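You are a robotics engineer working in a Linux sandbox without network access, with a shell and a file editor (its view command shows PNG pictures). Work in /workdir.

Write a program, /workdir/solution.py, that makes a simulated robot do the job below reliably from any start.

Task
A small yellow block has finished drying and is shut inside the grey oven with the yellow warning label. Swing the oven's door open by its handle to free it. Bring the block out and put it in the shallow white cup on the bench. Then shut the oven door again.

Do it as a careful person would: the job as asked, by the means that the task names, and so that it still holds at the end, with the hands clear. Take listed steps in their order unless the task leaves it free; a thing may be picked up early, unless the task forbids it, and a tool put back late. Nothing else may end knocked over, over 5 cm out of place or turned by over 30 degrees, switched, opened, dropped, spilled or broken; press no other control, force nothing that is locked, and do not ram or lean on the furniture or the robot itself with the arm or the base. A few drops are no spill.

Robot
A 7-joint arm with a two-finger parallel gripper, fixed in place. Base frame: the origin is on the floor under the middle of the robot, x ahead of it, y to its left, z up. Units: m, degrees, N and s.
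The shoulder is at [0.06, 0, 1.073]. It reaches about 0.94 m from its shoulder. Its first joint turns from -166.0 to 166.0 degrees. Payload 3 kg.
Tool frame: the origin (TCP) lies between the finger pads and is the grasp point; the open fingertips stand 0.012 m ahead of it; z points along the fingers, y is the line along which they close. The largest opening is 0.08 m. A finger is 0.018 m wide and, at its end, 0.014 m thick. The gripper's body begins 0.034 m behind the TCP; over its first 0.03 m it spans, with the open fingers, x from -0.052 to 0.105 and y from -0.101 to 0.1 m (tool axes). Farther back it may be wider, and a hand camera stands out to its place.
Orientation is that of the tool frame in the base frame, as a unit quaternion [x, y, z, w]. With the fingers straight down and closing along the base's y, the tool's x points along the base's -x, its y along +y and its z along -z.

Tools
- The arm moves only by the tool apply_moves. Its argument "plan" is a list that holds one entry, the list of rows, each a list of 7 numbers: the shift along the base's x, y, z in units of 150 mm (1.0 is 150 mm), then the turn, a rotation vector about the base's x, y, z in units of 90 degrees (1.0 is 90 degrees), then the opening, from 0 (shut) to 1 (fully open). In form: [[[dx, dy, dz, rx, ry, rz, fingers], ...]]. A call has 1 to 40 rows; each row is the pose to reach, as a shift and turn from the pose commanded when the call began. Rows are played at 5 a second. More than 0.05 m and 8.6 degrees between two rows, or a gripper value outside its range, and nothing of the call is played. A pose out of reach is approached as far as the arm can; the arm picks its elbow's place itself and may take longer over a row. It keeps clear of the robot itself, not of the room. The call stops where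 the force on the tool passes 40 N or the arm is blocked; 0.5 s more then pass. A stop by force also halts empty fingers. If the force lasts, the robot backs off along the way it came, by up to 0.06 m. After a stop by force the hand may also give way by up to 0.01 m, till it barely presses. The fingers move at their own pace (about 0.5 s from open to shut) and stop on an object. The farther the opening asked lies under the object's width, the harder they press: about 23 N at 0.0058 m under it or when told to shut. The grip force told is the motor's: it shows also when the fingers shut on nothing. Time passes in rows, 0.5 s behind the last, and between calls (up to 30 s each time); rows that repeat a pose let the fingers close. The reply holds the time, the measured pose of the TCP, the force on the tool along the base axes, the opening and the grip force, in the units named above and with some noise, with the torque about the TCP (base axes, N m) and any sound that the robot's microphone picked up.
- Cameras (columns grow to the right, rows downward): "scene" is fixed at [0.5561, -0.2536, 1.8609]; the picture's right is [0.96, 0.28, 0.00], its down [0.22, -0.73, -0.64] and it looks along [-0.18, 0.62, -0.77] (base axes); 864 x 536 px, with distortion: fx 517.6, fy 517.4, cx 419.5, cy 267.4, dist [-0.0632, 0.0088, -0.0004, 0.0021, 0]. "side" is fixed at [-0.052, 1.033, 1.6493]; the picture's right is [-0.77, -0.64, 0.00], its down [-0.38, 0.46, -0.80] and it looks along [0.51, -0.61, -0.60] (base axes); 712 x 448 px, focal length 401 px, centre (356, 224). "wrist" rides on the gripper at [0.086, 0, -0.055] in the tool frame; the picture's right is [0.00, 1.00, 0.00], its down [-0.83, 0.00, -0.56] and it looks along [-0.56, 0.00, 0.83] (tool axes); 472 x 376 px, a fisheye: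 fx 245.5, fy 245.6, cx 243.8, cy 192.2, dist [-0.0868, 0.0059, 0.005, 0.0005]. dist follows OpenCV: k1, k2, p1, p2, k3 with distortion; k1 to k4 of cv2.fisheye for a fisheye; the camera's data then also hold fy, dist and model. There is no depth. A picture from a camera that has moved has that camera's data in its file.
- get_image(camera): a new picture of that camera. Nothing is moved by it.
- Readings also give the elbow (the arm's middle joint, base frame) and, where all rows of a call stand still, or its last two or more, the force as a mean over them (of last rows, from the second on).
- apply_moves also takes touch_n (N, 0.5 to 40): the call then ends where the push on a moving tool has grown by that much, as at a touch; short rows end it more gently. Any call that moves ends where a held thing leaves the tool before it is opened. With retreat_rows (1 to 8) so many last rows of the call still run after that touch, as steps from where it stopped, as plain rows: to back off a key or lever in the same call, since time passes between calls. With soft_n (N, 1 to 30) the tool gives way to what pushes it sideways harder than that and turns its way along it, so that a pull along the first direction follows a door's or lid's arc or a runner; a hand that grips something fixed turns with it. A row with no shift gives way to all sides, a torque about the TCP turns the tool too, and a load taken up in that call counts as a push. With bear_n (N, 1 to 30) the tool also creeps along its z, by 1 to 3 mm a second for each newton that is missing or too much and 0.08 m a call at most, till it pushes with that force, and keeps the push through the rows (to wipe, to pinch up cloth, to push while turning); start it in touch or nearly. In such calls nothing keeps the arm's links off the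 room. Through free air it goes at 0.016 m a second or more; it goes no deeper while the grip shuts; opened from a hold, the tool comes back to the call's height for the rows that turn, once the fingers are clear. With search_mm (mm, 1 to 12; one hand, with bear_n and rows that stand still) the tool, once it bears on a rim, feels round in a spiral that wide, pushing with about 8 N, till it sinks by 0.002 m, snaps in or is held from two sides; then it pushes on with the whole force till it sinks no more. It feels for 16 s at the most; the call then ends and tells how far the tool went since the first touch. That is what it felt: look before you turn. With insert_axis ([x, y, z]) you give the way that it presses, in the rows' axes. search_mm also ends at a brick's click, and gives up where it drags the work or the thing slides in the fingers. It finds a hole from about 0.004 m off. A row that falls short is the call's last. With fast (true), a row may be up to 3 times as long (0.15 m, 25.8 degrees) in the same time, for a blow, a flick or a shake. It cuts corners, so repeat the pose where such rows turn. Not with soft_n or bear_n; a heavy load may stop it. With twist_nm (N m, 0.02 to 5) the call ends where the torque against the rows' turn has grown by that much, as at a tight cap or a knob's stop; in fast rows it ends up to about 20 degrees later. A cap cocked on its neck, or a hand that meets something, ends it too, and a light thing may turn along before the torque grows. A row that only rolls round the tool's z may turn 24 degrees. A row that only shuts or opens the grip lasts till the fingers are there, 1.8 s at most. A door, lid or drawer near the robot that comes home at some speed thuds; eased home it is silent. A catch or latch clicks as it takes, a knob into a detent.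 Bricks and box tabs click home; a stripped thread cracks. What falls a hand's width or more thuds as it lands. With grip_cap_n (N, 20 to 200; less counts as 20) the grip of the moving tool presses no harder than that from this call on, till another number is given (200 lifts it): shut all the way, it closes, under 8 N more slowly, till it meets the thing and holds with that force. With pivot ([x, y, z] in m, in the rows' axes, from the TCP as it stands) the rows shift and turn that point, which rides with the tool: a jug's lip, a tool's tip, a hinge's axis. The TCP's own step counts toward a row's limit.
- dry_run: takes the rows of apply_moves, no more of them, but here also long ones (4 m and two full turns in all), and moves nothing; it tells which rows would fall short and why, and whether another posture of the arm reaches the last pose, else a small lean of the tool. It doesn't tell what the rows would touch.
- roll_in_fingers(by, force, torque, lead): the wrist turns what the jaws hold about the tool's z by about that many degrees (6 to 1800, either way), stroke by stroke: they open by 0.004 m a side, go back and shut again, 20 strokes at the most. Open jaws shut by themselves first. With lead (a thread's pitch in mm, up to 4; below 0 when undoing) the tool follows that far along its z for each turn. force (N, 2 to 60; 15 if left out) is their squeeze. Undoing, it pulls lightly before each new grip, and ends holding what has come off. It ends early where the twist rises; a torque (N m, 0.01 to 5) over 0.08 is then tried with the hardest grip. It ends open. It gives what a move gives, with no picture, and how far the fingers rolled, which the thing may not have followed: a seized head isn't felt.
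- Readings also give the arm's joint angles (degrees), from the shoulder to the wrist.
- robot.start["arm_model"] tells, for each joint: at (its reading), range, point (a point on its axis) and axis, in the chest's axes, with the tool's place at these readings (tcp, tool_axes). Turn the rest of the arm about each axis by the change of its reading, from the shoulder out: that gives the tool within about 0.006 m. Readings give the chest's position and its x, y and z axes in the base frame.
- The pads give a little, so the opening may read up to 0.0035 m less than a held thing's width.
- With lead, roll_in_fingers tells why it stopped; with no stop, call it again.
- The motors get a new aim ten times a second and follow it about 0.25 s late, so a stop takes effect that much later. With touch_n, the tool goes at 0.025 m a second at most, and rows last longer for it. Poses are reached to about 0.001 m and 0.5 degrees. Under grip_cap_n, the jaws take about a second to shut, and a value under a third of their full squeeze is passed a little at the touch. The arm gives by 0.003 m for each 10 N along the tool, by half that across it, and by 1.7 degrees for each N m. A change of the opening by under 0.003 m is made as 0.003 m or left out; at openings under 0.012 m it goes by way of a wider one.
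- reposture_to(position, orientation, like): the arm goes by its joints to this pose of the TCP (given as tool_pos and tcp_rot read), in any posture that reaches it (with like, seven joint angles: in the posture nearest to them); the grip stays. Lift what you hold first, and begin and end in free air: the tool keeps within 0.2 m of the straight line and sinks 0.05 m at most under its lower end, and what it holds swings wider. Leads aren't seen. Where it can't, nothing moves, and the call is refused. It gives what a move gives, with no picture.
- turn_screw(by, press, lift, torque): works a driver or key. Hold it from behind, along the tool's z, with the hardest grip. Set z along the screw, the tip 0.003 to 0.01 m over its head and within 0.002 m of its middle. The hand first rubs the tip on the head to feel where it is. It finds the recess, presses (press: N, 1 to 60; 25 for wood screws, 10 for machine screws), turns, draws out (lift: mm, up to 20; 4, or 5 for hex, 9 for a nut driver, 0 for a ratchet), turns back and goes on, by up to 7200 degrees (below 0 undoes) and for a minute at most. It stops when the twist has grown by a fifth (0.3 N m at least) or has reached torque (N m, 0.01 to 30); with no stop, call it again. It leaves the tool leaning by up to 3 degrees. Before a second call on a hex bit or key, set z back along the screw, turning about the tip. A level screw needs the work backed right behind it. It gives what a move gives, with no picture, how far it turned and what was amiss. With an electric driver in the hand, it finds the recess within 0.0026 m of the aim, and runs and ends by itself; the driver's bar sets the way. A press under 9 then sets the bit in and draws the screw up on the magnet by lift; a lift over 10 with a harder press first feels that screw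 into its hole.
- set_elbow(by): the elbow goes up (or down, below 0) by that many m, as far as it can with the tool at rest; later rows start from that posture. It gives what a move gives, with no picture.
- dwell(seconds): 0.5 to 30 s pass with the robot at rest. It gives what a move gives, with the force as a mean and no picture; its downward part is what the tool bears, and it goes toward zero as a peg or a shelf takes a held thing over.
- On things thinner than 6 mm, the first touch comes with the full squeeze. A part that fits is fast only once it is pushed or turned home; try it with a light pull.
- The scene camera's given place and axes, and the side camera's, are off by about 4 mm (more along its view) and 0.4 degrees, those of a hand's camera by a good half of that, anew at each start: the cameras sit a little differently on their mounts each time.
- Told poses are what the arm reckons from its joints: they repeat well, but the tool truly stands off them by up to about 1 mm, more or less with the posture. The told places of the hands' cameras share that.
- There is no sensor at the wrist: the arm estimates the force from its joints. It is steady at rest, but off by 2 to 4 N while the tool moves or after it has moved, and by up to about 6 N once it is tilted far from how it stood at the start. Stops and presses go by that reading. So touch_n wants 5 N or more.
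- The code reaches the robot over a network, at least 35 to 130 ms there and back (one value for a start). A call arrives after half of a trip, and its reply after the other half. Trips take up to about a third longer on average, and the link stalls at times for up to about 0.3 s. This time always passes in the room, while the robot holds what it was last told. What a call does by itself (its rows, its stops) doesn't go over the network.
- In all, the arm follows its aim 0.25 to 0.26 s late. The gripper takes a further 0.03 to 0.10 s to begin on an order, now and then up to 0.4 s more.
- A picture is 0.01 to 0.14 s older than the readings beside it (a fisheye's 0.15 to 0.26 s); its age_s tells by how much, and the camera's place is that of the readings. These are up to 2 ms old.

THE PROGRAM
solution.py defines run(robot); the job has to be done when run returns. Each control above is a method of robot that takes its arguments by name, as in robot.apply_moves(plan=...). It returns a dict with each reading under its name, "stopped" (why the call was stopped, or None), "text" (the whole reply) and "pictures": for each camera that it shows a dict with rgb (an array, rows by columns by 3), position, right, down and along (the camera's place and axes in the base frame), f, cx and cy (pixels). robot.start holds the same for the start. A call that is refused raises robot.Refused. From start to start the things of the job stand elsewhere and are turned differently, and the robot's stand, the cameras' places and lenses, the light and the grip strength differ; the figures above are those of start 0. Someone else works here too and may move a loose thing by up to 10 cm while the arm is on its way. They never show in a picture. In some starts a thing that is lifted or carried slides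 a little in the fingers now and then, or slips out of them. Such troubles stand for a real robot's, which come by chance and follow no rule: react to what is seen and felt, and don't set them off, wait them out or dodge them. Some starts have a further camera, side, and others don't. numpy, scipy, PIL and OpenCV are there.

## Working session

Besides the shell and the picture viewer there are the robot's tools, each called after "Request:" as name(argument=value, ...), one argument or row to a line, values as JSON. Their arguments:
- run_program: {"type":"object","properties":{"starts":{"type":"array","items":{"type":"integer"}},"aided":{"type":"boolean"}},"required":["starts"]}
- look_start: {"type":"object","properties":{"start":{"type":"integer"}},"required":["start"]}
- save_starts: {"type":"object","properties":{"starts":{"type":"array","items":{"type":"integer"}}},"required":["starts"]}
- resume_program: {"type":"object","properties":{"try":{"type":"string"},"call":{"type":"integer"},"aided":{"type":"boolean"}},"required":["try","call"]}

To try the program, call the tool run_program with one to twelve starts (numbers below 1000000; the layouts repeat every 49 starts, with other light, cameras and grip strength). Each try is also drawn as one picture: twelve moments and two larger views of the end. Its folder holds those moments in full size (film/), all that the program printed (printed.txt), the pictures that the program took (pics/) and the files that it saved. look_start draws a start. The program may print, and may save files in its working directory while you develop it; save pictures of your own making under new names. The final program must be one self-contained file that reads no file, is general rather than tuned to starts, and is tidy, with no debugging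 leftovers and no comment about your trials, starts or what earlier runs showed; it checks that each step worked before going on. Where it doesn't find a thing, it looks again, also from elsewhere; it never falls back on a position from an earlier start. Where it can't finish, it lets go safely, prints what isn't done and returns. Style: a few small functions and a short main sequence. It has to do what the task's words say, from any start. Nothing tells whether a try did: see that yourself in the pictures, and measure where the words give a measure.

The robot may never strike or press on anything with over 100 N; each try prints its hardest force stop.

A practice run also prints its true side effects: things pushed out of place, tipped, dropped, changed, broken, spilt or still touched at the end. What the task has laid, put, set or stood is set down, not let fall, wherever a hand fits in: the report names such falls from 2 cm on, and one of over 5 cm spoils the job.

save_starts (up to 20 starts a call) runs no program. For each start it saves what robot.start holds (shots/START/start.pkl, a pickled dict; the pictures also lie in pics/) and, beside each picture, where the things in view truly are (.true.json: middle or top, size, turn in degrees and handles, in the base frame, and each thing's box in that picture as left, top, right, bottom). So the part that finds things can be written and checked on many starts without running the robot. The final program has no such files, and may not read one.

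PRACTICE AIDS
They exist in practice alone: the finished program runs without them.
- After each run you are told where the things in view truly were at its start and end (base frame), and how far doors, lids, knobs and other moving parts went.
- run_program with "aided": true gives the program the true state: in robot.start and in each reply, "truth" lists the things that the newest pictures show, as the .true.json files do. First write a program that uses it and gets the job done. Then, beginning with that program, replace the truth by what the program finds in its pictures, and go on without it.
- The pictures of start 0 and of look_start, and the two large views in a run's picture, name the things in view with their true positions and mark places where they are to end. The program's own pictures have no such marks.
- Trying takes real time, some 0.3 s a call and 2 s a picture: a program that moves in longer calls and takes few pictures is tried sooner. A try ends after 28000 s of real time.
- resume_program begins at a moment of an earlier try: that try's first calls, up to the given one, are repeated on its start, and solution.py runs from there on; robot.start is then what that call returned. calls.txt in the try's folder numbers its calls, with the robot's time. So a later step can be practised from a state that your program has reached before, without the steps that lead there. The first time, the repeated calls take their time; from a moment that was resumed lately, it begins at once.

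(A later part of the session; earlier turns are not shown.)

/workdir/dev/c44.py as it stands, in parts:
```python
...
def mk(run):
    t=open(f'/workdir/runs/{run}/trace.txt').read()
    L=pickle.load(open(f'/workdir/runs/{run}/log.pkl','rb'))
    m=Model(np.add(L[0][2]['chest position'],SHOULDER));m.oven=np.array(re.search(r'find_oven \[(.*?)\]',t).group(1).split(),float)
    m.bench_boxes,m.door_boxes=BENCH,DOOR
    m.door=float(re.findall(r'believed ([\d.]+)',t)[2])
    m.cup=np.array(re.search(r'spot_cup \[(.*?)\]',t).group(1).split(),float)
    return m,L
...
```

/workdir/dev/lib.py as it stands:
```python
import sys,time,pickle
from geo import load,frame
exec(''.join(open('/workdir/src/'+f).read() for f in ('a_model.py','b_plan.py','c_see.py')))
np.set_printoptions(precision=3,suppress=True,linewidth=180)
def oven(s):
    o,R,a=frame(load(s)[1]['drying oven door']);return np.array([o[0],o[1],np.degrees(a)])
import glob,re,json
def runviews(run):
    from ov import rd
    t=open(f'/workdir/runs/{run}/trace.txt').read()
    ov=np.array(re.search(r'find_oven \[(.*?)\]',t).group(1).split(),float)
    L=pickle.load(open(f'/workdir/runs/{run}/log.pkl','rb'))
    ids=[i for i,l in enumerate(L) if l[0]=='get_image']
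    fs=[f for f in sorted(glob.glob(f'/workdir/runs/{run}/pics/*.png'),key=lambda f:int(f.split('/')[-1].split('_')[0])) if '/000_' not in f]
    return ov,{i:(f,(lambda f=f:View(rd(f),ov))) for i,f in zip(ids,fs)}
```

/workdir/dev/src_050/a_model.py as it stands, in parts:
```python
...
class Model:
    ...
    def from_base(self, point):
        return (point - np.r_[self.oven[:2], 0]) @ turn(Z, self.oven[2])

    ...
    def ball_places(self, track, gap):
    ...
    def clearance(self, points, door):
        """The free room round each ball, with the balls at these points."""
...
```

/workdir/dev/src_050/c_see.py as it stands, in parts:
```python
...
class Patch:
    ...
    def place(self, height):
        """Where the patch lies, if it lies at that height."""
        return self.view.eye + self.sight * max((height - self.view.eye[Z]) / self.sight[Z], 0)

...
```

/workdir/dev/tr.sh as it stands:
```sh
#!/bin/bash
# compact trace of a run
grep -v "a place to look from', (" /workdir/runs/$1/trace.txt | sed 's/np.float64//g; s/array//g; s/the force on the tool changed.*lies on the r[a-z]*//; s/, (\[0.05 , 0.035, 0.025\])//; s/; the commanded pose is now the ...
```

```bash
cd /workdir; cat src/e_job.py
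```

```text
# ---------------------------------------------------------------- finding things

LOOKOUT_POSTURE = np.array([0, -40, 0, 115, 0, 80, -45])  # drawn in, with the camera facing outward
BENCH_SPOTS = [(-0.1, 0.5), (-0.15, 0.15), (0.05, 0.53), (-0.17, 0.85), (-0.17, -0.25)]


def look_down(arm, place, distance):
    return arm.look([*place[:2], BENCH_Z + 0.02], (distance, distance + 0.2), (-90, 90), (55, 90))


def look_into_oven(arm, place, distance):
    return arm.look([*place[:2], SHELF_Z + 0.015], (distance, distance + 0.3), (-35, 35), (15, 65))


def look_at_label(arm, heading):
    """The door's angle and the label's patch, seen from one side; None if it is not seen."""
    door = arm.model.door
    return spot_door(arm.look(placed(LABEL_MIDDLE, [0, 0, door]), (0.24, 0.4),
                              (door + heading - 20, door + heading + 20), (20, 55)))


def find_oven(arm):
    model = arm.model
    frame = spot_oven([View(picture, model.oven) for picture in arm.robot.start["pictures"].values()])
    for bearing in (0, 45, 90, -45, -90):
        if frame is None:
            arm.transfer(LOOKOUT_POSTURE + bearing * np.eye(7)[0])
            frame = spot_oven([arm.view(camera) for camera in arm.cameras])
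    if frame is None:
        raise Trouble("the oven's label is nowhere to be seen")
    model.oven, model.bench_boxes, model.door_boxes = frame, BENCH, DOOR
    sightings = filter(None, (look_at_label(arm, heading) for heading in (-32, 32, 0, -20, 20)))
    patches = [patch for _, patch in itertools.islice(sightings, 2)]
    better, misfit = fit(patches, LABEL, np.zeros(3)) if patches else (None, np.inf)
    if misfit > 1:
        raise Trouble("the oven's label cannot be made out from close by")
    model.oven = np.r_[placed(np.r_[better[:2], 0], frame)[:2], frame[2] + better[2]]


def find_door(arm):
    """Take the door's angle from its label, unless that agrees with where the hand left it open."""
    for heading in (-25, 0, 25):
        sighting = look_at_label(arm, heading)
        if sighting:
            if sighting[0] < 10 or abs(sighting[0] - arm.model.door) > 4:
                arm.model.door = max(sighting[0], 0.0)
            return
    raise Trouble("the door's label cannot be seen")


def find_cup(arm):
    for spot in BENCH_SPOTS:
        view = look_down(arm, spot, 0.36)
        cup = spot_cup(view, spot, 0.4)
        if cup is not None:
            arm.model.cup, arm.tint = cup, arm.tint * bench_tint(view, spot)
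            return
    raise Trouble("the cup is nowhere to be seen")


def find_block(arm):
    """Look closely where the block was last; failing that, search the oven and the bench for it."""
    model = arm.model
    searches = [(look_into_oven, (0.14, y), 0.3) for y in (0.21, 0.3)] + [(look_down, s, 0.36) for s in BENCH_SPOTS]
    for look, place, distance in [(None, None, None)] + searches:
        if look:
            model.block = spot_block(look(arm, place, distance), model.cup, place)
        if model.block is None:
            continue
        if model.block.floor == SHELF_Z:
            view = look_into_oven(arm, model.block.middle, 0.16)
        else:
            view = look_down(arm, model.block.middle, 0.22)
            cup = spot_cup(view, model.cup, 0.12)
            model.cup = model.cup if cup is None else cup
        model.block = spot_block(view, model.cup, model.block.middle)
        if model.block:
            return model.block
    raise Trouble("the block is nowhere to be seen")


def find_card(arm):
    """Look closely where the sample was last; failing that, search the bench for it."""
    for spot in [None] + BENCH_SPOTS:
        card = spot_card(look_down(arm, spot, 0.36), spot, 0.4) if spot else arm.card
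        card = card and spot_card(look_down(arm, card, 0.26), card, 0.15)
        if card:
            arm.card, arm.card_home = card, arm.card_home or card
            return card
    raise Trouble("the cardboard sample is nowhere to be seen")


# ---------------------------------------------------------------- the door

def pull_handle(arm, ends):
    """Swing the door by its handle. The hand yields along the door to what it feels."""
    model = arm.model
    path = arm.begin(door_task(model.door, ends))
    try:
        arm.go(path[1])
        arm.go(path[2], touch_n=12)
        arm.set_gap(0, bearing=True)
        give = 0.0
        for poses in np.split(path[3:19], 8):
            if abs(arm.width - HANDLE_WIDTH) > 0.004:
                raise Trouble("the handle is not in the fingers")
            give += 0.0001 * arm.force @ turn(Z, model.door)[:, Y]
            arm.go(shifted(poses, give * turn(Z, poses[:, DOOR_ANGLE])[..., Y]), 0.012, bearing=True)
            model.door = poses[-1, DOOR_ANGLE]
        if model.door < 10:
            arm.feel([0.02, 0, 0], 8)
            model.door = 0.0
    finally:
        arm.set_gap(path[0, GAP])
        arm.back_off(0.07)


def swing_door(arm, ends, good):
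    """Swing the door to an angle within ends, till it is seen to stand within the good range."""
    for _ in range(4):
        try:
            pull_handle(arm, ends)
        except Trouble as trouble:
            print("Trouble with the door:", trouble)
        find_door(arm)
        if good[0] <= arm.model.door <= good[1]:
            return
    raise Trouble(f"the door stays at {arm.model.door:.0f} degrees")


def open_door(arm):
    swing_door(arm, (80, 105), (75, 115))


def shut_door(arm):
    swing_door(arm, (1.5, 1.5), (0, 3))


# ---------------------------------------------------------------- sliding things on the bench

def slide(arm, task, best=None):
    path = arm.begin(task, best)
    try:
        arm.go(path[1])
        arm.feel([0, 0, -0.008], 5)
        sunk = shifted(path[4:6], [0, 0, arm.place[Z] - path[1, Z] + 0.0015])
        arm.go(np.r_[path[2:4], sunk], 0.008, touch_n=20)
    finally:
        arm.nudge([0, 0, 0.07])


def drag_block(arm, block):
    """Draw a block that the fingers cannot get round toward the free part of the bench."""
    top = block.middle + [0, 0, block.size[Z] / 2]
    ends = top + 0.06 * columns(*COMPASS, 0)
    slide(arm, slide_task(arm.model, DRAG, top, top, ends[arm.model.spare_bench(ends).argmax()]))


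def slide_card(arm, card, goal):
    """Push a card till its middle is at the x of goal, and tell how it lies then. If need be, drag it first."""
    model = arm.model
    for _ in range(8):
        if abs(card.x - goal) < 0.008:
            return card
        top, way = np.array([card.x, card.y, BENCH_Z + CARD_THICKNESS]), np.array([goal - card.x, 0, 0])
        start = top - unit(way) * (placed(CARD, [0, 0, card.yaw])[:, X].max() + 0.015)
        task = slide_task(model, PUSH, top, start, top + way - unit(way) * CARD_SIDE / 2)
        aside = min((card.y - thing[Y] for thing in (model.cup, *OTHER_CARDS)), key=abs)
        best = plan(model, task, arm.joints) if abs(aside) > 0.15 else None
        if best is None:
            way = np.clip(way, -0.07, 0.07) if abs(aside) > 0.15 else np.array([0, np.copysign(0.07, aside), 0])
            task = slide_task(model, DRAG, top, top, top + way)
        slide(arm, task, best)
        arm.card = tuple(top + way)
        card = find_card(arm)
    raise Trouble("the cardboard sample does not slide")


# ---------------------------------------------------------------- drawing the block within reach

def stroke(arm, task, best, press):
    """Draw the block forward; press(arm, poses) gives the stroke's poses at the right height."""
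    path = arm.begin(task, best)
    try:
        arm.go(path[1:15], 0.012, touch_n=15)
        arm.go(press(arm, path[15:]), 0.008, bearing=True)
        arm.model.block = arm.model.block._replace(middle=arm.model.block.middle + path[-1, :3] - path[15, :3])
    finally:
        if arm.place[X] > path[3, X] - 0.005:
            arm.nudge([0, 0, path[3, Z] - arm.place[Z]])
            arm.go(path[3])
        arm.go(path[0])


def press_with_finger(arm, poses):
    arm.feel([0, 0, -0.012], 5)
    poses = shifted(poses, [0, 0, min(arm.place[Z] - poses[0, Z], 0.001) - 0.0025])
    arm.go(poses[0], bearing=True)
    return poses


def press_with_card(_, poses):
    """The card turns in the fingers before any force is felt, so the hand sinks as it goes."""
    return shifted(poses, columns(0, 0, -0.004 - 0.04 * (poses[0, X] - poses[:, X])))


def plan_rake(arm, block):
    """The pinch, the task and the plan of a stroke with a card; a safer pinch reaches less far."""
    options = []
    for pinch in PINCHES:
        arm.model.balls = cover(card_outline(pinch))
        task = rake_task(arm.model, block, pinch)
        best = plan(arm.model, task, arm.joints, rounds=24, tries=2)
        if best:
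            options.append((best.cost - 200 * pinch.depth, pinch, task, best))
    arm.model.balls = cover()
    if not options:
        raise Trouble("the block lies out of reach")
    return min(options, key=lambda option: option[0])[1:]


@contextmanager
def holding_card(arm, path, pinch):
    """Pinch a card and lift it along a path; let go of it at the end."""
    arm.go(path[1:3], touch_n=12)
    arm.set_gap(0)
    try:
        if arm.width < CARD_THICKNESS / 2:
            raise Trouble("the cardboard sample is not in the fingers")
        arm.model.balls = cover(card_outline(pinch))
        arm.go(path[3], 0.01)
        yield
    finally:
        arm.release(path[0, GAP])
        arm.back_off(0.06)


def lay_card(arm, path, joints):
    """Lay the card down by a path that would take it, from the posture at that path's end."""
    arm.transfer(joints)
    arm.go(shifted(path[[3, 2]], [0, 0, 0.0005]), 0.008)
    arm.card = (OVERHANG_X, path[2, Y])


def rake(arm, block):
    """Take a cardboard sample from the bench's edge, draw the block forward with it and lay it down again."""
    pinch, task, best = plan_rake(arm, block)
    card = slide_card(arm, find_card(arm), OVERHANG_X)
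    path = arm.begin(pinch_task(arm.model, card, pinch._replace(skew=pinch.skew - CARD_DROOP), (-1, 1)))
    with holding_card(arm, path, pinch):
        lifted = arm.joints
        try:
            stroke(arm, task, best, press_with_card)
        finally:
            path[:, YAW] -= 1.5 * CARD_DROOP * np.sign(path[:, ROLL])  # the stroke has turned the card up
            lay_card(arm, path, lifted)
            arm.feel([0.02, 0, 0])


# ---------------------------------------------------------------- the block

def take_block(arm, block, task, best, sure):
    """Grip the block and lift it out; unless its place is sure, look at it once more on the way."""
    path = arm.begin(task, best)
    grip, way_out = path[4].copy(), path[:1]
    try:
        arm.go(path[1:3], touch_n=12)
        if not sure and not shows_block(arm.view(), block):
            raise Trouble("the block is not where it was")
        way_out = path[7:]
        arm.go(path[3:5], touch_n=12)
        arm.set_gap(0)
        if not -0.005 < arm.width - block_width(block, grip[YAW]) < 0.008:
            arm.set_gap(grip[GAP])
            raise Trouble("the block is not squarely in the fingers")
        corners = block.middle + SIGNS * block.size / 2 @ turn(Z, block.yaw).T
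        grip[GAP] = arm.width + 0.0045
        arm.hold(Held(grip, (corners - grip[:3]) @ tool_axes(grip), block.size))
        arm.go(path[5], 0.005)
    finally:
        arm.go(way_out, 0.012)


def hover_over_cup(arm):
    """The path that lowers the held block into the cup, with the arm at its top; None if there is none."""
    model = arm.model
    for _ in range(4):
        task = put_task(model, arm.held, [(value, value) for value in model.cup[:2]], CUP_FLOOR_Z)
        best = plan(model, task, arm.joints, tries=2)
        if best is None:
            return None
        path, thought = arm.begin(task, best), model.cup
        cup = spot_cup(arm.view(), thought, 0.13)
        if cup is None:
            find_cup(arm)
            continue
        model.cup = cup
        if np.linalg.norm(cup - thought) < 0.02 and model.can_follow(arm.joints, shifted(path, cup - thought)):
            return shifted(path, cup - thought)
    return None


def lower_block(arm, path, floor):
    """Lower the held block to a floor and let go; tell whether it got down there."""
    depth = path[-1, Z] - (0.001 if floor == CUP_FLOOR_Z else 0.007)  # deeper, the fingers would jam in the cup
    try:
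        if arm.steer(*arm.model.to_base(path[:-1]), 0.01, touch_n=10):
            for _ in range(2):
                if arm.place[Z] > path[-1, Z] + 0.001:
                    arm.feel([0, 0, depth - arm.place[Z]])
        if arm.place[Z] < path[-1, Z] + (0.012 if floor == CUP_FLOOR_Z else 0.025) or not arm.loaded():
            arm.model.block = block_at(arm.place, 0.0, arm.held.size, floor)
            arm.release(path[0, GAP])
            if arm.width < arm.gap - 0.001:
                arm.set_gap(0)
                arm.nudge([0, 0, 0.007])
                arm.set_gap(path[0, GAP])
    finally:
        arm.nudge([0, 0, path[0, Z] - arm.place[Z]])
    return arm.held is None


def put_block(arm):
    """Set the block down in the cup or, if the grip does not suit that, on the bench for a new grip."""
    path = hover_over_cup(arm) if arm.held.grip[TILT] < 35 else None
    if path is None or not lower_block(arm, path, CUP_FLOOR_Z):
        path = arm.begin(put_task(arm.model, arm.held, [(-0.2, -0.07), (0.1, 0.6)], BENCH_Z))
        if not lower_block(arm, path, BENCH_Z):
            raise Trouble("something is in the block's way")


def fetch_block(arm, block, attempts):
    """Take the block, or else draw it nearer: with a finger where that reaches, or with a card."""
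    model, on_shelf = arm.model, block.floor == SHELF_Z
    vain = [name for name, place in attempts if np.linalg.norm(block.middle - place) < 0.012]

    def attempt(task, rounds):
        """A plan for a task; after two tries that left the block on its spot, the next way has a turn."""
        attempts.append((task.name, block.middle))
        return None if on_shelf and vain.count(task.name) % 3 == 2 else plan(model, task, arm.joints, rounds, tries=2)

    task = pick_task(model, block)
    best = None if on_shelf and block.middle[X] > 0.13 else attempt(task, 16)
    if best:
        return take_block(arm, block, task, best, sure=task.name in vain)
    if not on_shelf:
        return drag_block(arm, block)
    task = stroke_task(model, block, fingertip, (35, 75), (0.001, FULL_OPENING), 0)
    best = attempt(task, 24)
    return stroke(arm, task, best, press_with_finger) if best else rake(arm, block)


def move_block(arm):
    """Do the next thing that the block's place calls for, till it is seen lying in the cup."""
    attempts, troubles = [], 0
    for _ in range(36):
        try:
            if arm.loaded():
                put_block(arm)
                continue
            if arm.held:
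                print("The block has slipped from the fingers.")
                arm.model.block = block_at(arm.place, 0.0, arm.held.size, BENCH_Z)
                arm.cup_home = arm.model.cup if arm.cup_home is None else arm.cup_home
            arm.release(FULL_OPENING)
            block = find_block(arm)
            if block.floor == CUP_FLOOR_Z:
                return
            fetch_block(arm, block, attempts)
        except Trouble as trouble:
            print("Trouble with the block:", trouble)
            troubles += 1
            if troubles > 11:
                break
    raise Trouble("the block has not been seen in the cup")


# ---------------------------------------------------------------- tidying up

def return_cup(arm):
    """Push the cup back if a falling block has knocked it from its place."""
    model, home = arm.model, arm.cup_home
    for _ in range(4):
        if np.linalg.norm(home - model.cup) < 0.03:
            return
        forward, below_rim = unit(home - model.cup), np.array([0, 0, -0.017])
        start, end = model.cup - 0.07 * forward + below_rim, home - 0.05 * forward + below_rim
        model.cup = home
        slide(arm, slide_task(model, PUSH, start, start, end))
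        find_cup(arm)
    raise Trouble("the cup does not slide")


def relay_card(arm, card):
    """Lay a card anew: turned over or by a quarter if it needs that, and else in its own place at the edge."""
    card = slide_card(arm, slide_card(arm, card, arm.card_home.x), OVERHANG_X)  # the pushes square it up
    model, side = arm.model, 1 if card.quarters in (1, 2) else -1
    corner = -90 * side * (side * card.yaw > 10)  # the one that stands out over the edge
    if card.quarters is None:
        y, yaw, new_side = TURNING_Y, 0, -side
    elif card.quarters or corner:
        y, yaw, new_side = TURNING_Y, -90 * side, side
    else:
        y, yaw, new_side = arm.card_home.y, 0, side
    lay = plan(model, pinch_task(model, (OVERHANG_X, y, yaw), TURNING_PINCH, (new_side, new_side)), arm.joints)
    if lay is None:
        raise Trouble("there is no clear way to lay the card down")
    path = arm.begin(pinch_task(model, (card.x, card.y, card.yaw + corner), TURNING_PINCH, (side, side)))
    with holding_card(arm, path, TURNING_PINCH):
        lay_card(arm, lay.path, model.follow(lay.joints[None], lay.path[None])[0, -1])


def return_card(arm):
    """Push the borrowed sample back to its place; if it has fallen, first lay it right."""
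    home = arm.card_home
    for _ in range(12):
        try:
            card = find_card(arm)
            if card.quarters != 0 or abs(card.yaw - home.yaw) > 20 or abs(card.y - home.y) > 0.035:
                relay_card(arm, card)
            elif abs(card.x - home.x) > 0.015:
                slide_card(arm, card, home.x)
            else:
                return
        except Trouble as trouble:
            print("Trouble with the cardboard sample:", trouble)
    raise Trouble("it does not lie as it did")


# ---------------------------------------------------------------- the job

def let_go(arm):
    """Set down a block that is still in the fingers."""
    try:
        if arm.loaded():
            put_block(arm)
    except (Trouble, arm.robot.Refused) as trouble:
        print("The block is still in the fingers:", trouble)


def carry_out(arm, *steps):
    """Take the steps in their order, and tell whether all have worked."""
    for number, (_, step) in enumerate(steps):
        try:
            step(arm)
        except (Trouble, arm.robot.Refused) as trouble:
            let_go(arm)
            print(f"Not done: {', '.join(name for name, _ in steps[number:])} ({trouble}).")
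            return False
    return True


def run(robot):
    arm = Arm(robot)
    if carry_out(arm, ("find the oven", find_oven), ("find the cup", find_cup), ("open the door", open_door),
                 ("put the block into the cup", move_block), ("shut the door", shut_door)):
        print("The block lies in the cup and the oven is shut.")
    if arm.card_home is not None:
        carry_out(arm, ("put the cardboard sample back", return_card))
    if arm.cup_home is not None:
        carry_out(arm, ("put the cup back", return_cup))
```

```bash
cd /workdir/dev; ./tr.sh 050_start1 220 | head -90; cat ../runs/050_start1/printed.txt | head -20; cat c44.py; cat calls.py
```

```text
4 spot_door ((-4.6), (([ 0.003,  0.012, -1.062]), (0.0683453268653305)), 'believed 0.0') 0.1s
8 spot_door ((0.8), (([ 0.005,  0.014, -0.526]), (0.07289831598117114)), 'believed 0.0') 0.1s
8 find_oven [ 0.86  -0.059 -1.014] 4.5s
12 spot_cup [-0.066  0.51   0.845] 0.1s
12 plan ('swing the door', ((1.0), [105.0, 1.178, 50.069, 40.721, 47.187, 11.532, 12.099, -4.367], [66, 27, -50, 90, 17, 23, 5])) 3.1s
29 pull_handle ('Fmax 9', 0.0398) 4.9s
34 spot_door ((105.6), (([  0.002,  -0.003, 104.396]), (0.06544916993572725)), 'believed 105.0') 0.1s
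38 spot_block (([0.187, 0.065, 1.032]), 96) 0.1s
42 spot_block (([0.19 , 0.064, 1.032]), 96) 0.1s
42 plan ('draw the block forward', None) 3.9s
42 plan ('draw the block forward', ((1.6), [-29.39, 81.785, 8.397, 0.004, 0.021, -0.038, 1.0, 0.072, 0.02], [67, 24, -50, 111, -98, 43, -32])) 5.5s
42 plan ('draw the block forward', ((1.5), [-30.701, 76.682, 9.097, 0.004, 0.031, -0.054, 1.0, 0.065, 0.02], [74, 27, -58, 111, -86, 37, -38])) 5.2s
42 plan ('draw the block forward', ((1.4), [-31.358, 73.214, 8.456, 0.004, 0.022, -0.046, 1.0, 0.06, 0.02], [82, 35, -69, 112, -72, 29, -46])) 5.0s
49 spot_card Card(x=(-0.16748620900367717), y=(-0.32242424302414374), yaw=(0.645913620238872), quarters=np.int64(0)) 0.0s
49 plan ('slide a thing along the bench', ((3.2), [25.0, 0.0, 0.103], [-84, 64, 63, 95, -64, 39, -1])) 1.0s
  STOP 55 apply_moves 5 stopped in row 5:  [0.0, 1.4, -0.4] 0.0601
57 slide ('Fmax 4', 0.0598) 1.7s
62 spot_card Card(x=(-0.25350345936540775), y=(-0.3239338481089779), yaw=(-0.04825976680870525), quarters=np.int64(0)) 0.0s
62 plan ('take the card', ((0.5), [0.907], [-109, 66, 50, 118, 94, 45, -88])) 0.5s
94 rake TROUBLE forced drop
104 spot_block (([0.193, 0.062, 1.032]), 97) 0.1s
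104 plan ('draw the block forward', None) 3.6s
104 plan ('draw the block forward', ((1.6), [-30.533, 81.887, 6.656, 0.004, 0.012, -0.05, 1.0, 0.076, 0.02], [2, 18, 24, 112, -110, 64, -39])) 5.2s
104 plan ('draw the block forward', ((1.4), [-27.621, 76.729, 7.756, 0.004, 0.032, -0.046, 1.0, 0.06, 0.019], [-2, 16, 28, 114, -108, 57, -41])) 4.9s
104 plan ('draw the block forward', ((1.3), [-26.906, 73.251, 6.766, 0.004, 0.016, -0.052, 1.0, 0.061, 0.02], [-8, 16, 33, 114, -106, 56, -44])) 5.1s
110 spot_card None 0.0s
114 spot_card Card(x=(-0.07377536067111178), y=(0.3684645788617587), yaw=(17.779760806677572), quarters=np.int64(3)) 0.0s
118 spot_card Card(x=(-0.07214397433014268), y=(0.3674065647771718), yaw=(17.932217086510846), quarters=np.int64(3)) 0.0s
118 plan ('slide a thing along the bench', None) 3.5s
118 slide TROUBLE there is no clear way to slide a thing along the bench
118 rake TROUBLE there is no clear way to slide a thing along the bench
122 spot_block (([0.191, 0.061, 1.032]), 96) 0.1s
122 plan ('draw the block forward', ((1.6), [-30.296, 81.837, 6.959, 0.004, 0.031, -0.049, 1.0, 0.074, 0.019], [-8, 20, 36, 112, -113, 66, -40])) 4.8s
122 plan ('draw the block forward', ((1.4), [-28.16, 76.756, 6.827, 0.004, 0.027, -0.046, 1.0, 0.06, 0.02], [-5, 17, 31, 113, -108, 59, -42])) 5.3s
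122 plan ('draw the block forward', ((1.3), [-27.271, 73.236, 7.043, 0.004, 0.031, -0.05, 1.0, 0.06, 0.02], [-10, 17, 36, 114, -106, 57, -44])) 5.3s
126 spot_card Card(x=(-0.07387580483994188), y=(0.3683413123203043), yaw=(18.00587321382241), quarters=np.int64(3)) 0.0s
126 plan ('slide a thing along the bench', None) 3.1s
126 slide TROUBLE there is no clear way to slide a thing along the bench
126 rake TROUBLE there is no clear way to slide a thing along the bench
130 spot_block (([0.192, 0.063, 1.032]), 96) 0.0s
130 plan ('draw the block forward', None) 2.9s
130 plan ('draw the block forward', ((1.6), [-29.029, 81.773, 8.398, 0.004, 0.028, -0.037, 1.0, 0.073, 0.02], [-6, 19, 32, 113, -113, 64, -38])) 4.7s
130 plan ('draw the block forward', ((1.4), [-27.934, 76.66, 8.922, 0.004, 0.037, -0.053, 1.0, 0.061, 0.02], [-11, 18, 38, 114, -110, 60, -40])) 4.7s
130 plan ('draw the block forward', ((1.3), [-26.6, 73.24, 7.464, 0.004, 0.011, -0.046, 1.0, 0.06, 0.02], [-6, 15, 31, 115, -106, 55, -43])) 4.7s
134 spot_card Card(x=(-0.07360898423968712), y=(0.36815386162680847), yaw=(18.045815990635575), quarters=np.int64(3)) 0.0s
134 plan ('slide a thing along the bench', None) 3.1s
134 slide TROUBLE there is no clear way to slide a thing along the bench
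134 rake TROUBLE there is no clear way to slide a thing along the bench
138 spot_block (([0.193, 0.061, 1.032]), 95) 0.0s
138 plan ('draw the block forward', None) 3.0s
138 plan ('draw the block forward', ((1.6), [-30.118, 81.852, 7.266, 0.004, 0.026, -0.044, 1.0, 0.075, 0.02], [-8, 20, 35, 112, -113, 66, -40])) 4.9s
138 plan ('draw the block forward', ((1.4), [-28.269, 76.745, 7.232, 0.004, 0.016, -0.043, 1.0, 0.06, 0.02], [-5, 17, 30, 113, -108, 59, -42])) 5.0s
138 plan ('draw the block forward', ((1.3), [-27.077, 73.208, 6.745, 0.004, 0.009, -0.046, 1.0, 0.06, 0.02], [-2, 15, 27, 114, -104, 54, -44])) 4.9s
142 spot_card Card(x=(-0.07291815828804116), y=(0.36619644467829787), yaw=(17.94049513677995), quarters=np.int64(3)) 0.0s
142 plan ('slide a thing along the bench', None) 2.8s
142 slide TROUBLE there is no clear way to slide a thing along the bench
142 rake TROUBLE there is no clear way to slide a thing along the bench
146 spot_block (([0.191, 0.063, 1.032]), 96) 0.0s
146 plan ('draw the block forward', ((1.6), [-29.66, 81.836, 7.348, 0.004, 0.019, -0.041, 1.0, 0.075, 0.02], [6, 17, 19, 112, -110, 61, -38])) 4.6s
146 plan ('draw the block forward', ((1.4), [-27.697, 76.706, 8.228, 0.004, 0.03, -0.049, 1.0, 0.06, 0.02], [-2, 16, 27, 114, -108, 57, -40])) 4.8s
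146 plan ('draw the block forward', ((1.3), [-28.617, 73.209, 7.768, 0.004, 0.018, -0.05, 1.0, 0.06, 0.02], [1, 16, 24, 113, -102, 56, -43])) 4.7s
150 spot_card Card(x=(-0.0741134859750285), y=(0.3677984199683436), yaw=(18.076637848447646), quarters=np.int64(3)) 0.0s
150 plan ('slide a thing along the bench', None) 2.8s
150 slide TROUBLE there is no clear way to slide a thing along the bench
150 rake TROUBLE there is no clear way to slide a thing along the bench
154 spot_block (([0.191, 0.061, 1.032]), 96) 0.0s
154 plan ('draw the block forward', None) 3.1s
154 plan ('draw the block forward', ((1.6), [-31.103, 81.862, 6.825, 0.004, 0.01, -0.041, 1.0, 0.076, 0.02], [0, 19, 27, 112, -110, 65, -40])) 5.1s
154 plan ('draw the block forward', ((1.4), [-28.151, 76.76, 6.974, 0.004, 0.014, -0.045, 1.0, 0.06, 0.02], [1, 16, 24, 113, -107, 57, -41])) 5.4s
154 plan ('draw the block forward', ((1.3), [-26.773, 73.221, 6.72, 0.004, 0.022, -0.05, 1.0, 0.06, 0.02], [0, 15, 24, 114, -104, 53, -44])) 5.3s
158 spot_card Card(x=(-0.0732571996560453), y=(0.3679563621102472), yaw=(18.098909162626057), quarters=np.int64(3)) 0.0s
158 plan ('slide a thing along the bench', None) 3.2s
158 slide TROUBLE there is no clear way to slide a thing along the bench
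158 rake TROUBLE there is no clear way to slide a thing along the bench
162 spot_block (([0.189, 0.062, 1.032]), 96) 0.0s
162 plan ('draw the block forward', None) 3.3s
162 plan ('draw the block forward', ((1.6), [-29.336, 81.753, 8.538, 0.004, 0.059, -0.041, 1.0, 0.071, 0.02], [15, 17, 9, 112, -109, 59, -36])) 5.4s
162 plan ('draw the block forward', ((1.4), [-28.424, 76.744, 7.243, 0.004, 0.026, -0.052, 1.0, 0.06, 0.02], [-2, 17, 28, 113, -107, 58, -41])) 5.1s
162 plan ('draw the block forward', ((1.3), [-28.129, 73.232, 7.128, 0.004, 0.017, -0.045, 1.0, 0.06, 0.02], [2, 15, 24, 113, -103, 55, -44])) 4.9s
166 spot_card Card(x=(-0.07269820971090707), y=(0.36723932300511336), yaw=(18.053156441754673), quarters=np.int64(3)) 0.0s
166 plan ('slide a thing along the bench', None) 3.1s
166 slide TROUBLE there is no clear way to slide a thing along the bench
166 rake TROUBLE there is no clear way to slide a thing along the bench
170 spot_block (([0.192, 0.063, 1.032]), 95) 0.0s
170 plan ('draw the block forward', ((1.6), [-29.608, 81.826, 7.449, 0.004, 0.011, -0.038, 1.0, 0.073, 0.02], [6, 17, 19, 113, -110, 61, -38])) 4.9s
170 plan ('draw the block forward', ((1.4), [-28.409, 76.711, 8.296, 0.004, 0.038, -0.052, 1.0, 0.06, 0.02], [-2, 17, 27, 113, -107, 58, -40])) 5.1s
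170 plan ('draw the block forward', ((1.3), [-26.407, 73.254, 6.884, 0.004, 0.005, -0.045, 1.0, 0.06, 0.02], [11, 14, 13, 114, -103, 51, -43])) 5.1s
174 spot_card Card(x=(-0.0732855599991476), y=(0.36764294536313963), yaw=(18.099962412941366), quarters=np.int64(3)) 0.0s
174 plan ('slide a thing along the bench', None) 3.3s
174 slide TROUBLE there is no clear way to slide a thing along the bench
Trouble with the block: forced drop
Trouble with the block: there is no clear way to slide a thing along the bench
Trouble with the block: there is no clear way to slide a thing along the bench
Trouble with the block: there is no clear way to slide a thing along the bench
Trouble with the block: there is no clear way to slide a thing along the bench
Trouble with the block: there is no clear way to slide a thing along the bench
Trouble with the block: there is no clear way to slide a thing along the bench
Trouble with the block: there is no clear way to slide a thing along the bench
Trouble with the block: there is no clear way to slide a thing along the bench
Trouble with the block: the arm was stopped on its way: stopped in row 2: the force on the tool passed its limit at 40 N (the readings are from after the stop); the commanded pose is now the measured one
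Trouble with the block: there is no clear way to slide a thing along the bench
Trouble with the block: there is no clear way to slide a thing along the bench
Not done: put the block into the cup, shut the door (the block has not been seen in the cup).
Trouble with the cardboard sample: there is no clear way to slide a thing along the bench
Trouble with the cardboard sample: there is no clear way to slide a thing along the bench
Trouble with the cardboard sample: there is no clear way to slide a thing along the bench
Trouble with the cardboard sample: there is no clear way to slide a thing along the bench
Trouble with the cardboard sample: there is no clear way to slide a thing along the bench
Trouble with the cardboard sample: there is no clear way to slide a thing along the bench
Trouble with the cardboard sample: there is no clear way to slide a thing along the bench
import lib,sys
from lib import *
def mk(run):
    t=open(f'/workdir/runs/{run}/trace.txt').read()
    L=pickle.load(open(f'/workdir/runs/{run}/log.pkl','rb'))
    m=Model(np.add(L[0][2]['chest position'],SHOULDER));m.oven=np.array(re.search(r'find_oven \[(.*?)\]',t).group(1).split(),float)
    m.bench_boxes,m.door_boxes=BENCH,DOOR
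    m.door=float(re.findall(r'believed ([\d.]+)',t)[2])
    m.cup=np.array(re.search(r'spot_cup \[(.*?)\]',t).group(1).split(),float)
    return m,L
if __name__=='__main__':
  for run,i,end in [('041_start333',79,[-9,76,68,39,-79,87,89]),('041_start334',106,[5,43,7,76,-14,57,61]),('041_start334',126,[1,42,12,76,-19,58,64]),('035_start274',175,[-35,66,37,45,-26,67,-36]),('041_start338',89,[33,23,0,111,15,40,-61])]:
    m,L=mk(run);m.balls=cover(SIGNS*[.025,.0175,.0125]+[0,0,.008])
    q=np.array(L[i][2]['joint angles'])
    for k in range(3):
        c=plan_transfer(m,q,np.array(end,float),.035);tr=through(c,[20]*3);p=m.frames(tr)[0][:,TOOL]
        print(run,'zmax %.2f xmin %.2f'%(p[:,2].max(),p[:,0].min()),'room %.3f'%m.clearance(m.ball_places(tr,.035),m.door).min(),'ends',p[[0,-1],2])
import sys,pickle,numpy as np
np.set_printoptions(precision=4,suppress=True,linewidth=200)
L=pickle.load(open(f'/workdir/runs/{sys.argv[1]}/log.pkl','rb'))
for i in range(int(sys.argv[2]),min(len(L),int(sys.argv[3])+1)):
    n,k,o,_=L[i]
    if n=='get_image': print(i,n);continue
    if 'refused' in o: print(i,'REFUSED',np.round(k.get('like',0)));continue
    x=''
    if n=='reposture_to': x='like %s got %s'%(np.round(k['like']).astype(int),np.round(o['joint angles']).astype(int))
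    if n=='apply_moves': r=np.array(k['plan'][0]);x='rows %d last %s g%.2f t%s q %s'%(len(r),(r[-1,:3]*150).round(1),r[-1,6],k.get('touch_n'),np.round(o['joint angles']).astype(int))
    print(i,n[:5],np.array(o['tool_pos']),o['ft_force'],o['gripper_width'],x,(o.get('stopped') or '')[:30])
```

```bash
cd /workdir/dev; grep -n "STOP" ../runs/050_start1/trace.txt; ./tr.sh 050_start1 200 | grep -n -B6 -A3 "passed\|row 2"; python calls.py 050_start1 196 212
```

```text
23:  STOP 55 apply_moves 5 stopped in row 5: the force on the tool changed by as much as was asked; the commanded pose now lies on the ro [0.0, 1.4, -0.4] 0.0601
127:  STOP 191 apply_moves None stopped in row 2: the force on the tool passed its limit at 40 N (the readings are from after the stop); the c [-5.3, -0.7, 0.5] 0.0
93-178 plan ('draw the block forward', None) 3.0s
94-178 plan ('draw the block forward', ((1.6), [-31.136, 81.773, 7.691, 0.004, 0.028, -0.045, 1.0, 0.076, 0.02], [9, 18, 17, 111, -108, 63, -38])) 5.5s
95-178 plan ('draw the block forward', ((1.4), [-29.181, 76.745, 7.136, 0.004, 0.019, -0.052, 1.0, 0.06, 0.02], [-5, 18, 32, 113, -108, 60, -42])) 6.0s
96-178 plan ('draw the block forward', ((1.5), [-27.677, 73.144, -11.653, 0.004, 0.032, -0.037, 1.0, 0.101, 0.02], [2, 14, 23, 115, -103, 54, -72])) 5.5s
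97-182 spot_card Card(x=(-0.07510239120740239), y=(0.3694969560615922), yaw=(18.023329961424054), quarters=np.int64(3)) 0.0s
98-182 plan ('slide a thing along the bench', ((12.5), [30.0, 25.0, 1.195], [40, 58, -35, 68, 66, 65, 105])) 1.3s
99:  STOP 191 apply_moves None stopped in row 2: the force on the tool passed its limit at 40 N (the readings are from after the stop); the c [-5.3, -0.7, 0.5] 0.0
100:192 slide TROUBLE the arm was stopped on its way: stopped in row 2: the force on the tool passed its limit at 40 N (the readings are from after the stop)
101:192 rake TROUBLE the arm was stopped on its way: stopped in row 2: the force on the tool passed its limit at 40 N (the readings are from after the stop)
102-202 spot_block (([0.19 , 0.064, 1.032]), 96) 0.1s
103-202 plan ('draw the block forward', None) 3.4s
104-202 plan ('draw the block forward', ((1.5), [-30.031, 81.813, 7.875, 0.004, 0.016, -0.035, 1.0, 0.071, 0.02], [41, 18, -20, 112, -104, 53, -35])) 5.8s
196 repos [0.6004 0.3525 0.9544] [-0.1, 0.7, -3.3] 0.0801 like [ 57  38 -22  84 -15  80  71] got [ 57  38 -21  84 -15  80  72] 
197 repos [0.6831 0.309  1.0062] [0.7, 0.2, -4.3] 0.0801 like [ 59  36 -29  88 -34  67  46] got [ 59  36 -29  88 -34  66  46] 
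198 repos [0.7385 0.2832 1.061 ] [1.2, 1.1, -4.4] 0.0801 like [ 61  34 -35  92 -53  53  21] got [ 60  33 -34  92 -54  54  21] 
199 repos [0.7663 0.2682 1.0975] [2.5, 1.3, -3.7] 0.0801 like [ 63  31 -42  96 -72  39  -4] got [ 61  31 -40  96 -74  40  -4] 
200 repos [0.8451 0.1767 1.0925] [1.3, 1.6, -1.2] 0.0801 like [ 45  37 -36  88 -93  33 -22] got [ 44  36 -35  88 -93  33 -23] 
201 repos [0.8973 0.0575 1.0676] [0.9, 0.4, -2.7] 0.0801 like [  27   42  -29   80 -113   26  -40] got [  27   42  -28   80 -113   26  -41] 
202 get_image
203 repos [0.7985 0.229  1.0953] [1.8, 0.6, -2.1] 0.0801 like [  37   26  -23   95 -113   18  -46] got [  36   26  -23   95 -113   18  -45] 
204 repos [0.7703 0.2381 0.9925] [2.0, -0.4, -1.0] 0.0801 like [  37   31  -23   98 -113   14  -46] got [  36   31  -21   99 -112   15  -47] 
205 repos [0.7058 0.3051 0.9637] [1.1, -0.5, -0.5] 0.0801 like [  40   28  -18  105 -112   12  -49] got [  39   28  -18  105 -112   12  -49] 
206 get_image
207 repos [0.7649 0.2826 1.0954] [1.4, -0.3, -1.7] 0.0801 like [  41   24  -23   97 -119   15  -45] got [  39   24  -21   97 -119   16  -45] 
208 repos [0.8013 0.2378 1.0939] [0.3, 1.1, -2.7] 0.0801 like [  36   27  -21   94 -114   21  -42] got [  37   27  -22   94 -114   20  -42] 
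209 repos [0.8993 0.0587 1.0669] [1.9, 1.5, -2.8] 0.0801 like [  29   43  -32   78 -113   23  -39] got [  28   43  -31   79 -113   24  -39] 
210 get_image
211 repos [0.7845 0.2399 1.0928] [1.1, -0.7, -1.4] 0.0801 like [  39   25  -25   97 -110   15  -41] got [  39   25  -25   97 -110   16  -41] 
212 repos [0.737  0.3104 0.9679] [0.5, -0.9, -1.6] 0.0801 like [  38   32  -18   99 -108   14  -45] got [  38   32  -17   99 -109   14  -45] 
```

```bash
cd /workdir/dev; python calls.py 050_start1 182 193; cat > c50.py <<'E'
from c44 import *
m,L=mk('050_start1')
print(m.cup,m.door,m.from_base(m.shoulder))
for i in range(187,193):
    o=L[i][2]
    if 'tool_pos' not in o: continue
    q=np.array(o['joint angles'])
    pts=m.ball_places(q[None],0.001); c=m.clearance(pts,m.door)[0]
    k=np.argsort(c)[:4]
    print(i,m.from_base(np.array(o['tool_pos'])).round(3),[(int(m.balls.link[j]),(m.balls.place[j]*1000).round().tolist(),round(float(c[j]),4),pts[:,0,j].round(3).tolist()) for j in k])
E
python c50.py
```

```text
182 get_image
183 apply [0.7075 0.3081 0.9639] [0.5, 0.1, -2.2] 0.0 rows 3 last [0. 0. 0.] g0.01 tNone q [   7   28   21  107 -113   27  -60] 
184 repos [0.734  0.2953 1.0057] [0.7, 0.2, -2.7] 0.0 like [ 19  26  10 102 -87  37 -30] got [ 19  26  10 102 -87  37 -30] 
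185 repos [0.7304 0.2904 1.0449] [1.0, 0.6, -2.4] 0.0 like [ 31  25  -2  98 -60  46  -1] got [ 30  24  -1  98 -60  46  -1] 
186 repos [0.6624 0.3097 0.9853] [0.5, 0.0, -1.6] 0.0 like [ 42  28  -9  96 -32  60  30] got [ 42  28  -9  96 -32  60  30] 
187 repos [0.5604 0.3594 0.9424] [0.2, 0.9, -2.5] 0.0 like [ 54  31 -17  93  -4  75  61] got [ 53  31 -16  93  -5  75  61] 
188 repos [0.6238 0.3563 0.9123] [0.1, 0.1, -1.4] 0.0 like [ 49  40 -23  85  19  72  76] got [ 49  40 -23  85  19  72  76] 
189 repos [0.7016 0.3437 0.8963] [-0.9, -1.6, -1.1] 0.0 like [ 45  49 -29  76  43  68  90] got [ 45  49 -30  76  43  69  90] 
190 repos [0.7811 0.3188 0.8915] [-6.0, 1.3, 0.7] 0.0 like [ 40  58 -35  68  66  65 105] got [ 42  58 -37  68  68  66 105] 
191 apply [0.782  0.3194 0.8875] [-5.3, -0.7, 0.5] 0.0 rows 4 last [  1.2  -0.7 -66. ] g0.01 tNone q [ 42  58 -37  69  68  64 104] stopped in row 2: the force on
192 apply [0.7816 0.3187 0.9588] [0.7, -1.1, -1.0] 0.0 rows 8 last [ 0.  0. 70.] g0.01 tNone q [ 42  53 -39  68  64  69 108] 
193 apply [0.7817 0.3187 0.9589] [0.8, -1.1, -1.1] 0.0801 rows 3 last [0. 0. 0.] g1.00 tNone q [ 42  53 -39  68  64  69 108] 
[-0.066  0.51   0.845] 105.0 [-0.801  0.045  1.073]
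187 [-0.307  0.413  0.942] [(0, [0.0, 0.0, -160.0], 0.088, [-0.8009999990463257, 0.04500000178813934, 0.9129999876022339]), (1, [0.0, 0.0, 75.0], 0.1051, [-0.8610000014305115, 0.08900000154972076, 1.0729999542236328]), (7, [-7.0, 12.0, 10.0], 0.1277, [-0.296999990940094, 0.4180000126361847, 0.9290000200271606]), (7, [7.0, 12.0, 10.0], 0.13, [-0.3100000023841858, 0.421999990940094, 0.9279999732971191])]
188 [-0.244  0.411  0.912] [(0, [0.0, 0.0, -160.0], 0.088, [-0.8009999990463257, 0.04500000178813934, 0.9129999876022339]), (7, [-10.0, 93.0, -43.0], 0.0912, [-0.15600000321865082, 0.46000000834465027, 0.9340000152587891]), (7, [10.0, 93.0, -43.0], 0.0949, [-0.16699999570846558, 0.47600001096725464, 0.9359999895095825]), (7, [-7.0, 12.0, 10.0], 0.0965, [-0.23199999332427979, 0.41200000047683716, 0.8989999890327454])]
189 [-0.166  0.4    0.896] [(7, [11.0, 93.0, -100.0], 0.0652, [-0.057999998331069946, 0.39500001072883606, 0.9819999933242798]), (7, [0.0, 77.0, -88.0], 0.0668, [-0.07500000298023224, 0.38600000739097595, 0.9700000286102295]), (7, [-11.0, 93.0, -100.0], 0.0671, [-0.05700000002980232, 0.37400001287460327, 0.9760000109672546]), (7, [11.0, 93.0, -86.0], 0.0675, [-0.05999999865889549, 0.39899998903274536, 0.968999981880188])]
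190 [-0.086  0.376  0.892] [(7, [11.0, 93.0, -58.0], 0.0032, [0.004000000189989805, 0.32100000977516174, 0.9269999861717224]), (7, [10.0, 93.0, -43.0], 0.0036, [0.003000000026077032, 0.328000009059906, 0.9139999747276306]), (7, [11.0, 93.0, -72.0], 0.0063, [0.004000000189989805, 0.3140000104904175, 0.9390000104904175]), (7, [0.0, 77.0, -60.0], 0.0063, [-0.014999999664723873, 0.31700000166893005, 0.9269999861717224])]
191 [-0.085  0.377  0.888] [(7, [11.0, 93.0, -58.0], 0.0034, [0.004000000189989805, 0.32199999690055847, 0.9259999990463257]), (7, [10.0, 93.0, -43.0], 0.0035, [0.003000000026077032, 0.328000009059906, 0.9120000004768372]), (7, [11.0, 93.0, -72.0], 0.0058, [0.003000000026077032, 0.3149999976158142, 0.9380000233650208]), (7, [0.0, 77.0, -60.0], 0.0065, [-0.01600000075995922, 0.3179999887943268, 0.925000011920929])]
192 [-0.085  0.376  0.959] [(7, [11.0, 93.0, -72.0], 0.0109, [0.003000000026077032, 0.3160000145435333, 1.0080000162124634]), (7, [11.0, 93.0, -86.0], 0.0111, [0.003000000026077032, 0.3089999854564667, 1.0199999809265137]), (7, [11.0, 93.0, -58.0], 0.0111, [0.003000000026077032, 0.3230000138282776, 0.9959999918937683]), (7, [0.0, 77.0, -60.0], 0.0141, [-0.01600000075995922, 0.3190000057220459, 0.9959999918937683])]
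```

```bash
cd /workdir; ls runs/050_start1 runs/050_start1/pics | head -80; cat runs/050_start1/calls.txt | sed -n 180,196p
```

```text
runs/050_start1:
calls.txt
film
film.png
log.pkl
pics
printed.txt
solution.py
trace.txt

runs/050_start1/pics:
000_scene.json
000_scene.png
000_side.json
000_side.png
000_wrist.json
000_wrist.png
005_wrist.json
005_wrist.png
010_wrist.json
010_wrist.png
015_wrist.json
015_wrist.png
044_wrist.json
044_wrist.png
049_wrist.json
049_wrist.png
054_wrist.json
054_wrist.png
063_wrist.json
063_wrist.png
080_wrist.json
080_wrist.png
130_wrist.json
130_wrist.png
137_wrist.json
137_wrist.png
142_wrist.json
142_wrist.png
146_wrist.json
146_wrist.png
151_wrist.json
151_wrist.png
156_wrist.json
156_wrist.png
160_wrist.json
160_wrist.png
165_wrist.json
165_wrist.png
169_wrist.json
169_wrist.png
174_wrist.json
174_wrist.png
178_wrist.json
178_wrist.png
183_wrist.json
183_wrist.png
187_wrist.json
187_wrist.png
192_wrist.json
192_wrist.png
196_wrist.json
196_wrist.png
201_wrist.json
201_wrist.png
205_wrist.json
205_wrist.png
210_wrist.json
210_wrist.png
214_wrist.json
214_wrist.png
219_wrist.json
219_wrist.png
240_wrist.json
240_wrist.png
245_wrist.json
245_wrist.png
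249_wrist.json
249_wrist.png
254_wrist.json
180 526.4 s reposture_to
181 527.4 s reposture_to
182 527.5 s get_image
183 530.3 s apply_moves
184 534.2 s reposture_to
185 535.6 s reposture_to
186 537.3 s reposture_to
187 539.6 s reposture_to
188 541.0 s reposture_to
189 542.3 s reposture_to
190 543.7 s reposture_to
191 544.6 s apply_moves
192 546.8 s apply_moves
193 548.6 s apply_moves
194 552.4 s reposture_to
195 553.8 s reposture_to
196 555.2 s reposture_to
```

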